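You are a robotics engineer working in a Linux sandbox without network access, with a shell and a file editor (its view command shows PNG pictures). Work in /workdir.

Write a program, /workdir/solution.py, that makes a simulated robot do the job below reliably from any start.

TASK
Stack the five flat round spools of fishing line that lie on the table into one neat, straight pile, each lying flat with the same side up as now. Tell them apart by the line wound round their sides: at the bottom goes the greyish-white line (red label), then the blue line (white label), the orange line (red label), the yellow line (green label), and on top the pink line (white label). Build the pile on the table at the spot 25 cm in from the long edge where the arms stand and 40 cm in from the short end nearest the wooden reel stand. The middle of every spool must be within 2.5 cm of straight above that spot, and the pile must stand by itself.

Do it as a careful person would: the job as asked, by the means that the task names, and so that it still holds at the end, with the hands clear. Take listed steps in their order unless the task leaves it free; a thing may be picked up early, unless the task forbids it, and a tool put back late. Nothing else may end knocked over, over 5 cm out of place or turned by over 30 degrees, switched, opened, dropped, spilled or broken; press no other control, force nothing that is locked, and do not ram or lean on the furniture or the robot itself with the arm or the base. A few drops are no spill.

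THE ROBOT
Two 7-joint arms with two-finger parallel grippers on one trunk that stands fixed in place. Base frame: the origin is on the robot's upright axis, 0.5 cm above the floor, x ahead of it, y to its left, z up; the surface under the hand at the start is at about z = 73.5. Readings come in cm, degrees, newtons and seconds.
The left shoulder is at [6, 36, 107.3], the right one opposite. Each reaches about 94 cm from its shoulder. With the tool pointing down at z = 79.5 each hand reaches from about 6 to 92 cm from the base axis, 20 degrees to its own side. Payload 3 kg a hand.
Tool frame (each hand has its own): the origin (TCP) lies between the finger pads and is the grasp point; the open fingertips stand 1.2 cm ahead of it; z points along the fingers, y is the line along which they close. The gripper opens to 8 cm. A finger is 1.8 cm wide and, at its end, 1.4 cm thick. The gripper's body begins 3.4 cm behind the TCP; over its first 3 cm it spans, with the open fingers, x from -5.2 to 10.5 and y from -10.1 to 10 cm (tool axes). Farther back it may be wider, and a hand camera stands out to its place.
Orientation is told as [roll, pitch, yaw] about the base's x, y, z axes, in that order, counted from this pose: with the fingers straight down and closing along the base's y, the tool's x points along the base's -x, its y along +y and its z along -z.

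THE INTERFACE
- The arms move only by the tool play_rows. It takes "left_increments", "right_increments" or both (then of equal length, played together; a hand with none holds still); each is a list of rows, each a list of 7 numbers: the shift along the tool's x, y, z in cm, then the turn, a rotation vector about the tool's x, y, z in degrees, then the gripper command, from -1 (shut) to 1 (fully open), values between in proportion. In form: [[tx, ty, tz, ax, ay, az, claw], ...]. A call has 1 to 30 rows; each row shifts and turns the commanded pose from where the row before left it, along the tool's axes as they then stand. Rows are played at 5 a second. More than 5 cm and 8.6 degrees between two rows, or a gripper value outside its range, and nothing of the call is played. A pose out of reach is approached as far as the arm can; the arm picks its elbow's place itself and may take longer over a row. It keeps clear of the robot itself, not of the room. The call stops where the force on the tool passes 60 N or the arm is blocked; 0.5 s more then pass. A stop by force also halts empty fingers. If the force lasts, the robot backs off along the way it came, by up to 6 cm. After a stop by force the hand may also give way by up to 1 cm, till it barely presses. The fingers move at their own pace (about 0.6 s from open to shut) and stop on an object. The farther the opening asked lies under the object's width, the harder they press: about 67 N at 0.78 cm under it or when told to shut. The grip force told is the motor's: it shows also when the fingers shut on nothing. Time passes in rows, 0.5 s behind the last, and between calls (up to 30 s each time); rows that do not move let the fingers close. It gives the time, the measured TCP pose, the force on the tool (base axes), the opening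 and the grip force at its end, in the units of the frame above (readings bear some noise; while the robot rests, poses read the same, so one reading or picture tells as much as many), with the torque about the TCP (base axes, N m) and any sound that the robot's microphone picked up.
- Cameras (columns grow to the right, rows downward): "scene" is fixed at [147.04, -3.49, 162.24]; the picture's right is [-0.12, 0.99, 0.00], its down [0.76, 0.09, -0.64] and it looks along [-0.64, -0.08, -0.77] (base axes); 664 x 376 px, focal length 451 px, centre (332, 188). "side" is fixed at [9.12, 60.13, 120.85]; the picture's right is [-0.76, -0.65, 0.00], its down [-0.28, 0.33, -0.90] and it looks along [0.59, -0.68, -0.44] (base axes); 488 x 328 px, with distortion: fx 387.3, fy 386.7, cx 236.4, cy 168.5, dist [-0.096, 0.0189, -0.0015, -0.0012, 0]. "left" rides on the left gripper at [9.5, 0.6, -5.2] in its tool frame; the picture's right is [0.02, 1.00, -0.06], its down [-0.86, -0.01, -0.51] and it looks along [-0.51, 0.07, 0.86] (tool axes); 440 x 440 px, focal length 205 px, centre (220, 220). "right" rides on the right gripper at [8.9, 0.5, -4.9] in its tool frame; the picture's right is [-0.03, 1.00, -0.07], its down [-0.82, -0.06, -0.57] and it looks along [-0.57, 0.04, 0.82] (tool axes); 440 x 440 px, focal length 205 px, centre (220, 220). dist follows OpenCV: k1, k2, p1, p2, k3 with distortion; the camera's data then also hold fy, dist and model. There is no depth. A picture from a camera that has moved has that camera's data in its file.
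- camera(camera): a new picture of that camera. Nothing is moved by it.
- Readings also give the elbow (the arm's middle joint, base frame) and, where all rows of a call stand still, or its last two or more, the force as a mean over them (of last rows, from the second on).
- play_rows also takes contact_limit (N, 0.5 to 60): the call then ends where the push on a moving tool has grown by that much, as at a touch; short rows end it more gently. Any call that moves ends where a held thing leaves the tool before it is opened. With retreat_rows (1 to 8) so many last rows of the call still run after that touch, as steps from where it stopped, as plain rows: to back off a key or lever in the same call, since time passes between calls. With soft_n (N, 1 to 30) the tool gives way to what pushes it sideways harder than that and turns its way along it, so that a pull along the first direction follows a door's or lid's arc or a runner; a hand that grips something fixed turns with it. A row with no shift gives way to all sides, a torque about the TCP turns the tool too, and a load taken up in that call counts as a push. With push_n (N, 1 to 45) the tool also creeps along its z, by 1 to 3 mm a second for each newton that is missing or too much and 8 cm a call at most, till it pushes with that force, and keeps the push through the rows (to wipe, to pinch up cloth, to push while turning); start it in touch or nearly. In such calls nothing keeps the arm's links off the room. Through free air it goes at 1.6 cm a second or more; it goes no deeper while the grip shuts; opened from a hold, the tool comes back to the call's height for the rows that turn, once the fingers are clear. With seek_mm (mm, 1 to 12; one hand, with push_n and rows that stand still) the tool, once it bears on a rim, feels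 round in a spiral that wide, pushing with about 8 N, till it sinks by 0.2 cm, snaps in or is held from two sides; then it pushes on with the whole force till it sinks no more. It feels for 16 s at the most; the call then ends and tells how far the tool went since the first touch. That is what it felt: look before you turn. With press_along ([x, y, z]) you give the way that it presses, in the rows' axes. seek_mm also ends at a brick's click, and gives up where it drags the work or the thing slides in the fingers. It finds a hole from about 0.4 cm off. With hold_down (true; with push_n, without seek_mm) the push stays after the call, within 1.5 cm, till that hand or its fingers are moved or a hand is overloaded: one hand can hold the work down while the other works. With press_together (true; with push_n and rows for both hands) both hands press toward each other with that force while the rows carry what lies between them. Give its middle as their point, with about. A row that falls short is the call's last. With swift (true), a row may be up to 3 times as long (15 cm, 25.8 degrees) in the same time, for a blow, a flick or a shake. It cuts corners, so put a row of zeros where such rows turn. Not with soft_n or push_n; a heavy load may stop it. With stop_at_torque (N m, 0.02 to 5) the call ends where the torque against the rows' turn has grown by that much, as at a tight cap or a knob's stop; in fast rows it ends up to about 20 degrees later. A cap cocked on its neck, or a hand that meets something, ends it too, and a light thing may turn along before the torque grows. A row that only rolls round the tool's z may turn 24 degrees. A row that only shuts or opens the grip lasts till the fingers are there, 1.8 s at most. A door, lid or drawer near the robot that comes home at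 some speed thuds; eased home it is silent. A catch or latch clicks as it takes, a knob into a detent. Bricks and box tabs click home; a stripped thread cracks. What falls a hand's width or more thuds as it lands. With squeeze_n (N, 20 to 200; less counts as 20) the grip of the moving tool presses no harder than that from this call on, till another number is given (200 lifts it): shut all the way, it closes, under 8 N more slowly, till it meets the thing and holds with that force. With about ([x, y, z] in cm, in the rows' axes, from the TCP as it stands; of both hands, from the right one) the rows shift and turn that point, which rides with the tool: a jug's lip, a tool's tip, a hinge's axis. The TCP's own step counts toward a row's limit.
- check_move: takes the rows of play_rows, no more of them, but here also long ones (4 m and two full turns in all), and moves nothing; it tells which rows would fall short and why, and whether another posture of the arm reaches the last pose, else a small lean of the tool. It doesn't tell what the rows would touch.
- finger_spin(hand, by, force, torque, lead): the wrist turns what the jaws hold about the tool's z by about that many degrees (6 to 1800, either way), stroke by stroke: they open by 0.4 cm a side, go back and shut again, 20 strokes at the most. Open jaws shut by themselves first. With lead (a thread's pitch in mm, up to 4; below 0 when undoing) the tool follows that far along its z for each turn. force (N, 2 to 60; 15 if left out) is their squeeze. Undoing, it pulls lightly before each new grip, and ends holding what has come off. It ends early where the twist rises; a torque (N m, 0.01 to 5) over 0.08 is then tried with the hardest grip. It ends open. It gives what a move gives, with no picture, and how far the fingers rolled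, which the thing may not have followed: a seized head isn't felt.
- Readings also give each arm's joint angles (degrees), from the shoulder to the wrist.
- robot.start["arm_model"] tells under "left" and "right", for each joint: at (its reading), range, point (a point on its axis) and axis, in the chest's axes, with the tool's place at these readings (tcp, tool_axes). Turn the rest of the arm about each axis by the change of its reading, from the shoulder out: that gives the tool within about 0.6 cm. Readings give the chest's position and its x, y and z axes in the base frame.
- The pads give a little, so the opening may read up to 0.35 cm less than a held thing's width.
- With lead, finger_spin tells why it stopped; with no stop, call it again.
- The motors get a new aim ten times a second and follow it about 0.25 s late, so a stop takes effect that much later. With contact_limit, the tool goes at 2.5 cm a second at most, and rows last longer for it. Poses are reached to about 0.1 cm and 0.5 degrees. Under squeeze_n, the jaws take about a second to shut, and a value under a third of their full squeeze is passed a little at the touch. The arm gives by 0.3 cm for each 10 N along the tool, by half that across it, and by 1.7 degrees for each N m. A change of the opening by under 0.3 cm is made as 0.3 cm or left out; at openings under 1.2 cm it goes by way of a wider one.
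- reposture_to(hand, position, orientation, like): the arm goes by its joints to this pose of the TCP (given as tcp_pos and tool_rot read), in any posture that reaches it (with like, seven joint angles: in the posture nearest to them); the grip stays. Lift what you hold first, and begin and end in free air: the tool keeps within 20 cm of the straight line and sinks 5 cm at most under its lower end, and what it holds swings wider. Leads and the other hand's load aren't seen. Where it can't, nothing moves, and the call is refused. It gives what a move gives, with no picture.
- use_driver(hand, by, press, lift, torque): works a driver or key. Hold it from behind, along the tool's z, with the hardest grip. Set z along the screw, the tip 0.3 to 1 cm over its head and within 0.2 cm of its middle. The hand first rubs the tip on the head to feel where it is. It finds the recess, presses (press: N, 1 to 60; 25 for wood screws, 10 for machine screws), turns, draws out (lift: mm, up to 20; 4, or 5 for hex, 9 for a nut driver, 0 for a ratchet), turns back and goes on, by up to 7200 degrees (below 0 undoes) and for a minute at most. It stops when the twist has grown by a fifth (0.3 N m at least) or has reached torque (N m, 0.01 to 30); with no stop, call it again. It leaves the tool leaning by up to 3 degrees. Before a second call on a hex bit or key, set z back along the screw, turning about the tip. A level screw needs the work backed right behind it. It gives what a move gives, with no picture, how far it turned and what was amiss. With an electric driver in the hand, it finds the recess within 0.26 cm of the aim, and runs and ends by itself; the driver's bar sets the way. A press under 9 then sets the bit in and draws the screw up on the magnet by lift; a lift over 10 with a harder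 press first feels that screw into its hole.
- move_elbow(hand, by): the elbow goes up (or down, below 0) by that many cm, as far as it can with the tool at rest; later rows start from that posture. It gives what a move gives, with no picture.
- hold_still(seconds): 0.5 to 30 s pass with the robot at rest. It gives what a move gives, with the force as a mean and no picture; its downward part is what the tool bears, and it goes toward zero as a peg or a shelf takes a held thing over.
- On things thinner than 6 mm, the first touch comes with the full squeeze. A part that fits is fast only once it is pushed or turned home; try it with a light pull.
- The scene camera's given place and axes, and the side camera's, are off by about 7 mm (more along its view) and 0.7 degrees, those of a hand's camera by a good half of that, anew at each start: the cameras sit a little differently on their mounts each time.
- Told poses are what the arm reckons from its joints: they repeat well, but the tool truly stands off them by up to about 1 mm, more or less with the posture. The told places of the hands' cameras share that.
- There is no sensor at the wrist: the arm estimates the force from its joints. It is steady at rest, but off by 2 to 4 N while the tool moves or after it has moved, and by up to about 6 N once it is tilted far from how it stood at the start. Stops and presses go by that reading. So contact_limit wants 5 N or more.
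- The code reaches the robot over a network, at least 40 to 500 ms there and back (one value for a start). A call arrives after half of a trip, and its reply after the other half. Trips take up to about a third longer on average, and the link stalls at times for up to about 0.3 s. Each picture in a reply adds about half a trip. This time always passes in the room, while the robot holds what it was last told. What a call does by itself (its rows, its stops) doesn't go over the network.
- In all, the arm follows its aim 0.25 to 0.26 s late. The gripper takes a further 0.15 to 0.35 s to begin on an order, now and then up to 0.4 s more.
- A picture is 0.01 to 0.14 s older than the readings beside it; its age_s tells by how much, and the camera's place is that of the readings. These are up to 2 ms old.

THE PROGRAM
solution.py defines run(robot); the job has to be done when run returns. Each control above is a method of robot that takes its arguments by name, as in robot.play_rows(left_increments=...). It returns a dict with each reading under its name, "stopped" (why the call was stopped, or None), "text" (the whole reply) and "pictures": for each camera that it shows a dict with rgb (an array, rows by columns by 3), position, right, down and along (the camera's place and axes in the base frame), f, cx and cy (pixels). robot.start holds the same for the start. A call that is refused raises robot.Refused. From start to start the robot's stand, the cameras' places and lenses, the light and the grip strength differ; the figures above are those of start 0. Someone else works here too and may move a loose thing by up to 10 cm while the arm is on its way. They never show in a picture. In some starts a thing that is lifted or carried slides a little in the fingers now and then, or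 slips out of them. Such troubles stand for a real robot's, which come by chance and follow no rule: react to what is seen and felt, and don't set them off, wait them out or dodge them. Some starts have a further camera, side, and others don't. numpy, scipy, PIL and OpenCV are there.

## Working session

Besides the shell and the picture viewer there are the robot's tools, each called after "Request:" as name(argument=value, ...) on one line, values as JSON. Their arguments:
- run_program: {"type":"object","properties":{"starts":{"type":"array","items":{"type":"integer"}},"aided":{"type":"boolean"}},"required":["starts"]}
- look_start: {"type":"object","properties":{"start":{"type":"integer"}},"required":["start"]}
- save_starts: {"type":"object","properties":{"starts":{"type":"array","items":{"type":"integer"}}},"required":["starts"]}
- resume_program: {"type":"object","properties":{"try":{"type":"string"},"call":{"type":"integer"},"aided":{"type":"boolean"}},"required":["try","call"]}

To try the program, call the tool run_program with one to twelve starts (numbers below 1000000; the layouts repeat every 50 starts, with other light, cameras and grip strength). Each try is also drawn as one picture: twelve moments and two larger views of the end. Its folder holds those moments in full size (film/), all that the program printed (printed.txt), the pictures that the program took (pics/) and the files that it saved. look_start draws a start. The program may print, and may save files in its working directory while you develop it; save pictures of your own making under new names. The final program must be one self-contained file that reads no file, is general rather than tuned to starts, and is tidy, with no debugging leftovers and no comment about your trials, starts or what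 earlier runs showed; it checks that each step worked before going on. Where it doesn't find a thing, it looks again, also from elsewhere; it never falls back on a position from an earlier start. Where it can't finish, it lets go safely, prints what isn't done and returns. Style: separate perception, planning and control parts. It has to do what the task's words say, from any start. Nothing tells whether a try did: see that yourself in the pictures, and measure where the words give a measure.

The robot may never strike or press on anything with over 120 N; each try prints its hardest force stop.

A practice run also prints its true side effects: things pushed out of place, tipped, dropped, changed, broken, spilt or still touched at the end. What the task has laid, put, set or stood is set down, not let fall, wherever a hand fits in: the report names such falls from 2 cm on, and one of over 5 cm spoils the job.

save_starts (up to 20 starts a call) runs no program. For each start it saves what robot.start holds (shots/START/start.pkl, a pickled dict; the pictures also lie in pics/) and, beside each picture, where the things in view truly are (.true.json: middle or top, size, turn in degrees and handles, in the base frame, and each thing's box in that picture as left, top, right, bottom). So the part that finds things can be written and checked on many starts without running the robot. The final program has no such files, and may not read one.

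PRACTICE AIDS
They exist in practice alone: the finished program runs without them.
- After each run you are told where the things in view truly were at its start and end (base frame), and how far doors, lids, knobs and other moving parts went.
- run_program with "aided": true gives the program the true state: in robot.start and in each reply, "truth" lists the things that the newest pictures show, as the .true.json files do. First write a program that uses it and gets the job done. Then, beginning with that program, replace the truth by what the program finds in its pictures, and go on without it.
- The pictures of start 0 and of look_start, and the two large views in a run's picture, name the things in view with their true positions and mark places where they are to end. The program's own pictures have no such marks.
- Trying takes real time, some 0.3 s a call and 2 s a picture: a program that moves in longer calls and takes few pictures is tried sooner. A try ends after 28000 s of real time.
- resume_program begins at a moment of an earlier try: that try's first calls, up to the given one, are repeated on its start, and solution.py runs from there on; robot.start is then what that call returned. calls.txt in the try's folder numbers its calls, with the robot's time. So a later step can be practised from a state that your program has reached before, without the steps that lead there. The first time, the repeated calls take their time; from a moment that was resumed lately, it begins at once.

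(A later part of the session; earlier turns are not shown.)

View /workdir/tmp_a.png

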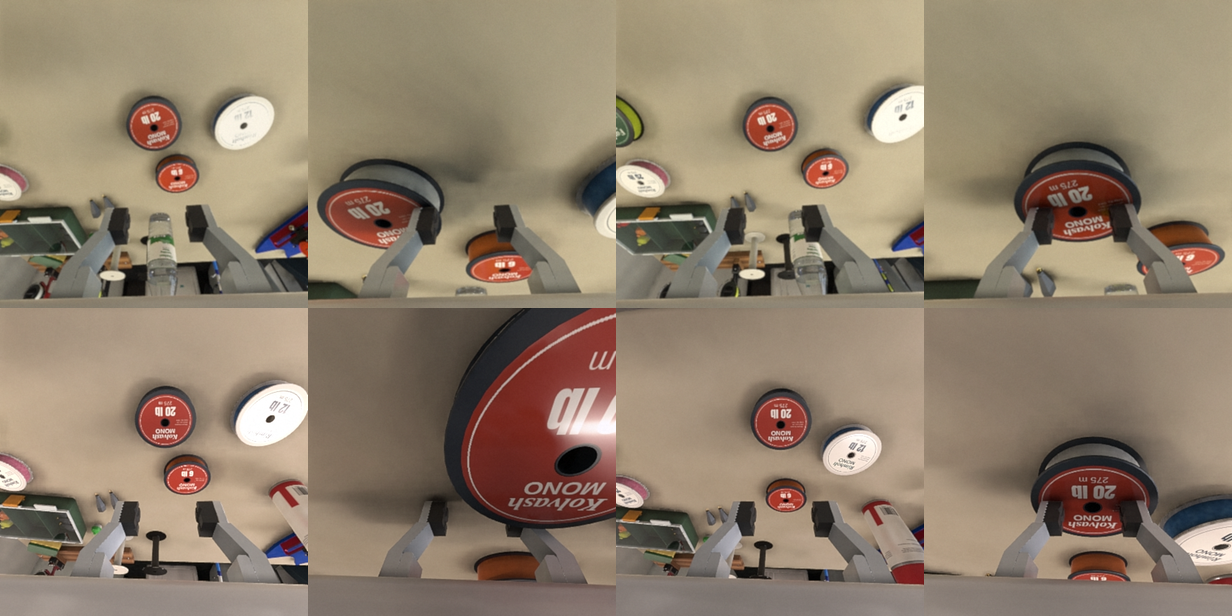

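```bash
cd /workdir && cat > solution.py <<'E'
def run(robot):
    s = robot.start
    print(s.get("stopped"), {k: s[k] for k in s if k.endswith(("_force", "tcp_pos"))})
E
sed -n 296,304p runs/036_start193/calls.txt
```

```text
296 647.6 s play_rows
297 651.0 s play_rows
298 653.6 s play_rows
299 654.4 s play_rows
300 655.2 s play_rows
301 656.2 s play_rows
302 657.0 s play_rows
303 660.0 s play_rows
304 663.8 s play_rows
```

Request:
resume_program(try="036_start193", call=301)

```text
start 193: the program ran to its end; ended at 656 s after 0 calls; force stops 1, the hardest at 60 N; side effects: stock line is still touched; picture: runs/037_start193/film.png
truly, at the start (base frame, cm): mono line spool middle [58.1, 4.9, 75.1], turned -84.0 degrees; right table end top [75.2, -16.4, 73.9], turned -97.0 degrees; mono line spool middle [59.1, 15.5, 75.1], turned -85.0 degrees; mono line spool middle [69.9, 5.6, 75.1], turned -113.0 degrees; braid line spool middle [48.4, -29.7, 75.1], turned -81.0 degrees; mono line spool middle [64.2, -30.4, 75.1], turned -82.0 degrees; lid middle [47.7, 32.4, 94.9], turned -165.0 degrees; water bottle middle [47.7, 32.4, 84.5], turned -165.0 degrees; tackle box latch middle [72.1, -35.7, 77.0], turned to -0.0 degrees (shut 0.0, open 80.0); take-up spool middle [74.7, 41.3, 82.3], turned -27.0 degrees; small sinker middle [76.2, -28.0, 75.0], turned 1.0 degrees; fishing float middle [75.2, -46.1, 75.7], turned -97.0 degrees; tackle box lid middle [81.3, -36.6, 78.2], turned to -0.0 degrees (shut 0.0, open 115.0); lid middle [88.6, 6.9, 89.5], turned -56.0 degrees; small sinker middle [79.9, -28.3, 75.0], turned -4.0 degrees; fishing float middle [80.2, -44.3, 75.7], turned -97.0 degrees
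truly, at the end (base frame, cm): mono line spool middle [60.6, -12.4, 75.1], turned -92.0 degrees; right table end top [75.2, -16.4, 73.9], turned -97.0 degrees; mono line spool middle [60.5, -12.4, 77.5], turned -93.0 degrees; mono line spool middle [60.5, -12.2, 79.9], turned -85.0 degrees; braid line spool middle [60.5, -12.3, 82.3], turned -51.0 degrees; mono line spool middle [51.9, 4.2, 75.1], turned -82.0 degrees; water bottle middle [47.7, 32.4, 84.5], turned -165.0 degrees; big sinker middle [75.0, -11.8, 74.8], turned -93.0 degrees; lid middle [47.7, 32.4, 94.9], turned -165.0 degrees; big sinker middle [75.6, -15.8, 74.8], turned -99.0 degrees; penetrating oil can middle [88.6, 6.9, 82.1], turned -56.0 degrees; lid middle [88.6, 6.9, 89.5], turned -56.0 degrees; small sinker middle [76.2, -28.0, 75.0], turned 1.0 degrees; take-up spool middle [74.7, 41.3, 82.3], turned -27.0 degrees; small sinker middle [79.9, -28.3, 75.0], turned -4.0 degrees; tackle box latch middle [72.1, -35.7, 77.0], turned to -0.0 degrees (shut 0.0, open 80.0)
truly, parts that move: tackle box latch turns from 0 (shut) to 80 (open) degrees: -0 at the start, -0 to -0 on the way, -0 at the end; tackle box lid turns from 0 (shut) to 115 (open) degrees: -0 at the start, -0 to -0 on the way, -0 at the end; line guide slides from -50 (shut) to 36 (open) mm: 0 at the start, 0 to 0 on the way, 0 at the end; spool axle turns from 0 (shut) to 360 (open) degrees: 0 at the start, 0 to 0 on the way, 0 at the end; reset button slides from 0 (shut) to 3 (open) mm: -0 at the start, -0 to -0 on the way, -0 at the end; counter wheel turns from 0 (shut) to 360 (open) degrees: -0 at the start, -0 to -0 on the way, -0 at the end; shoe lock screw turns from 0 (shut) to 180 (open) degrees: 0 at the start,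 0 to 0 on the way, 0 at the end; counter shoe slides from 0 (shut) to 40 (open) mm: 0 at the start, 0 to 0 on the way, 0 at the end
None {'left_tcp_pos': [55.03, 8.03, 75.87], 'left_force': [8.8, 7.3, -2.2], 'left_grip_force': 1.6, 'right_tcp_pos': [48.72, 0.33, 75.89], 'right_force': [-9.4, -10.1, 2.2], 'right_grip_force': 2.0}
```

```bash
cd /workdir && cp solution_036.py solution.py && cmp solution.py runs/036_start193/solution.py && echo restored
```

```text
restored
```

```bash
cd /workdir && cat > probe.py <<'E'
def run(robot):
    s = robot.start
    print(s.get("stopped"), {k: s[k] for k in s if k.endswith(("t_force", "tcp_pos"))})
E
cp probe.py solution.py
```

```text
(no output)
```

Request:
resume_program(try="036_start193", call=270)

```text
start 193: the program ran to its end; ended at 579 s after 0 calls; force stops 1, the hardest at 60 N; side effects: the hand isn't clear of stock line; picture: runs/038_start193/film.png
truly, at the start (base frame, cm): mono line spool middle [58.1, 4.9, 75.1], turned -84.0 degrees; right table end top [75.2, -16.4, 73.9], turned -97.0 degrees; mono line spool middle [59.1, 15.5, 75.1], turned -85.0 degrees; mono line spool middle [69.9, 5.6, 75.1], turned -113.0 degrees; braid line spool middle [48.4, -29.7, 75.1], turned -81.0 degrees; mono line spool middle [64.2, -30.4, 75.1], turned -82.0 degrees; lid middle [47.7, 32.4, 94.9], turned -165.0 degrees; water bottle middle [47.7, 32.4, 84.5], turned -165.0 degrees; tackle box latch middle [72.1, -35.7, 77.0], turned to -0.0 degrees (shut 0.0, open 80.0); take-up spool middle [74.7, 41.3, 82.3], turned -27.0 degrees; small sinker middle [76.2, -28.0, 75.0], turned 1.0 degrees; fishing float middle [75.2, -46.1, 75.7], turned -97.0 degrees; tackle box lid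 middle [81.3, -36.6, 78.2], turned to -0.0 degrees (shut 0.0, open 115.0); lid middle [88.6, 6.9, 89.5], turned -56.0 degrees; small sinker middle [79.9, -28.3, 75.0], turned -4.0 degrees; fishing float middle [80.2, -44.3, 75.7], turned -97.0 degrees
truly, at the end (base frame, cm): mono line spool middle [60.6, -12.4, 75.1], turned -92.0 degrees; right table end top [75.2, -16.4, 73.9], turned -97.0 degrees; mono line spool middle [60.5, -12.4, 77.5], turned -93.0 degrees; mono line spool middle [60.5, -12.2, 79.9], turned -85.0 degrees; braid line spool middle [60.5, -12.3, 82.3], turned -51.0 degrees; mono line spool middle [51.5, -36.4, 75.1], turned -81.0 degrees; tackle box latch middle [72.1, -35.7, 77.0], turned to -0.0 degrees (shut 0.0, open 80.0); small sinker middle [76.2, -28.0, 75.0], turned 1.0 degrees; fishing float middle [75.2, -46.1, 75.7], turned -97.0 degrees; lid middle [47.7, 32.4, 94.9], turned -165.0 degrees; small sinker middle [79.9, -28.3, 75.0], turned -4.0 degrees; tackle box lid middle [81.3, -36.6, 78.2], turned to -0.0 degrees (shut 0.0, open 115.0); tackle box middle [81.3, -36.7, 75.9], turned -97.0 degrees; fishing float middle [80.2, -44.3, 75.7], turned -97.0 degrees; big sinker middle [75.6, -15.8, 74.8], turned -99.0 degrees; small sinker middle [83.7, -28.8, 75.0], turned 2.0 degrees
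truly, parts that move: tackle box latch turns from 0 (shut) to 80 (open) degrees: -0 at the start, -0 to -0 on the way, -0 at the end; tackle box lid turns from 0 (shut) to 115 (open) degrees: -0 at the start, -0 to -0 on the way, -0 at the end; line guide slides from -50 (shut) to 36 (open) mm: 0 at the start, 0 to 0 on the way, 0 at the end; spool axle turns from 0 (shut) to 360 (open) degrees: 0 at the start, 0 to 0 on the way, 0 at the end; reset button slides from 0 (shut) to 3 (open) mm: -0 at the start, -0 to -0 on the way, -0 at the end; counter wheel turns from 0 (shut) to 360 (open) degrees: -0 at the start, -0 to -0 on the way, -0 at the end; shoe lock screw turns from 0 (shut) to 180 (open) degrees: 0 at the start, 0 to 0 on the way, 0 at the end; counter shoe slides from 0 (shut) to 40 (open) mm: 0 at the start, 0 to 0 on the way, 0 at the end
stopped in row 8 (right hand): the force on the tool passed its limit at 60 N (the readings are from after the stop); the commanded pose is now the measured one {'left_tcp_pos': [42.1, 51.81, 113.45], 'left_force': [0.6, -0.5, -0.9], 'right_tcp_pos': [50.8, -35.13, 77.49], 'right_force': [0.0, -0.3, 0.6]}
```

Request:
resume_program(try="036_start193", call=186)

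```text
start 193: the program ran to its end; ended at 398 s after 0 calls; force stops 0; side effects: line is still touched; picture: runs/039_start193/film.png
truly, at the start (base frame, cm): mono line spool middle [58.1, 4.9, 75.1], turned -84.0 degrees; right table end top [75.2, -16.4, 73.9], turned -97.0 degrees; mono line spool middle [59.1, 15.5, 75.1], turned -85.0 degrees; mono line spool middle [69.9, 5.6, 75.1], turned -113.0 degrees; braid line spool middle [48.4, -29.7, 75.1], turned -81.0 degrees; mono line spool middle [64.2, -30.4, 75.1], turned -82.0 degrees; lid middle [47.7, 32.4, 94.9], turned -165.0 degrees; water bottle middle [47.7, 32.4, 84.5], turned -165.0 degrees; tackle box latch middle [72.1, -35.7, 77.0], turned to -0.0 degrees (shut 0.0, open 80.0); take-up spool middle [74.7, 41.3, 82.3], turned -27.0 degrees; small sinker middle [76.2, -28.0, 75.0], turned 1.0 degrees; fishing float middle [75.2, -46.1, 75.7], turned -97.0 degrees; tackle box lid middle [81.3, -36.6, 78.2], turned to -0.0 degrees (shut 0.0, open 115.0); lid middle [88.6, 6.9, 89.5], turned -56.0 degrees; small sinker middle [79.9, -28.3, 75.0], turned -4.0 degrees; fishing float middle [80.2, -44.3, 75.7], turned -97.0 degrees
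truly, at the end (base frame, cm): mono line spool middle [60.6, -12.4, 75.1], turned -92.0 degrees; right table end top [75.2, -16.4, 73.9], turned -97.0 degrees; mono line spool middle [60.5, -12.4, 77.5], turned -93.0 degrees; mono line spool middle [60.5, -12.2, 79.9], turned -85.0 degrees; braid line spool middle [46.6, 3.4, 75.1], turned -81.0 degrees; mono line spool middle [64.2, -30.4, 75.1], turned -82.0 degrees; water bottle middle [47.7, 32.4, 84.5], turned -165.0 degrees; big sinker middle [75.0, -11.8, 74.8], turned -93.0 degrees; lid middle [47.7, 32.4, 94.9], turned -165.0 degrees; big sinker middle [75.6, -15.8, 74.8], turned -99.0 degrees; penetrating oil can middle [88.6, 6.9, 82.1], turned -56.0 degrees; small sinker middle [76.2, -28.0, 75.0], turned 1.0 degrees; lid middle [88.6, 6.9, 89.5], turned -56.0 degrees; small sinker middle [79.9, -28.3, 75.0], turned -4.0 degrees
truly, parts that move: tackle box latch turns from 0 (shut) to 80 (open) degrees: -0 at the start, -0 to -0 on the way, -0 at the end; tackle box lid turns from 0 (shut) to 115 (open) degrees: -0 at the start, -0 to -0 on the way, -0 at the end; line guide slides from -50 (shut) to 36 (open) mm: 0 at the start, 0 to 0 on the way, 0 at the end; spool axle turns from 0 (shut) to 360 (open) degrees: 0 at the start, 0 to 0 on the way, 0 at the end; reset button slides from 0 (shut) to 3 (open) mm: -0 at the start, -0 to -0 on the way, -0 at the end; counter wheel turns from 0 (shut) to 360 (open) degrees: -0 at the start, -0 to -0 on the way, -0 at the end; shoe lock screw turns from 0 (shut) to 180 (open) degrees: 0 at the start, 0 to 0 on the way, 0 at the end; counter shoe slides from 0 (shut) to 40 (open) mm: 0 at the start, 0 to 0 on the way, 0 at the end
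stopped in row 11 (left hand): the force on the tool changed by as much as was asked; the commanded pose now lies on the row's line, as far along as the tool got {'left_tcp_pos': [47.91, 3.88, 77.47], 'left_force': [-0.8, -1.1, 0.2], 'right_tcp_pos': [42.0, -51.95, 112.7], 'right_force': [-0.3, 0.3, -0.3]}
```

```bash
cd /workdir && cp solution_036.py solution.py && cmp solution.py runs/036_start193/solution.py && echo restored
```

```text
restored
```

```bash
cd /workdir && cmp solution.py runs/036_start195/solution.py && python3 -m py_compile solution.py && echo "solution.py is the build of run 036"; grep -n -E "open\(|pickle|truth|LOG|print\(" solution.py
```

```text
solution.py is the build of run 036
1050:                print("Looking again:", setback)
1065:        print("Not finished;", undone)
1067:        print("All five spools are stacked on the spot.")
```

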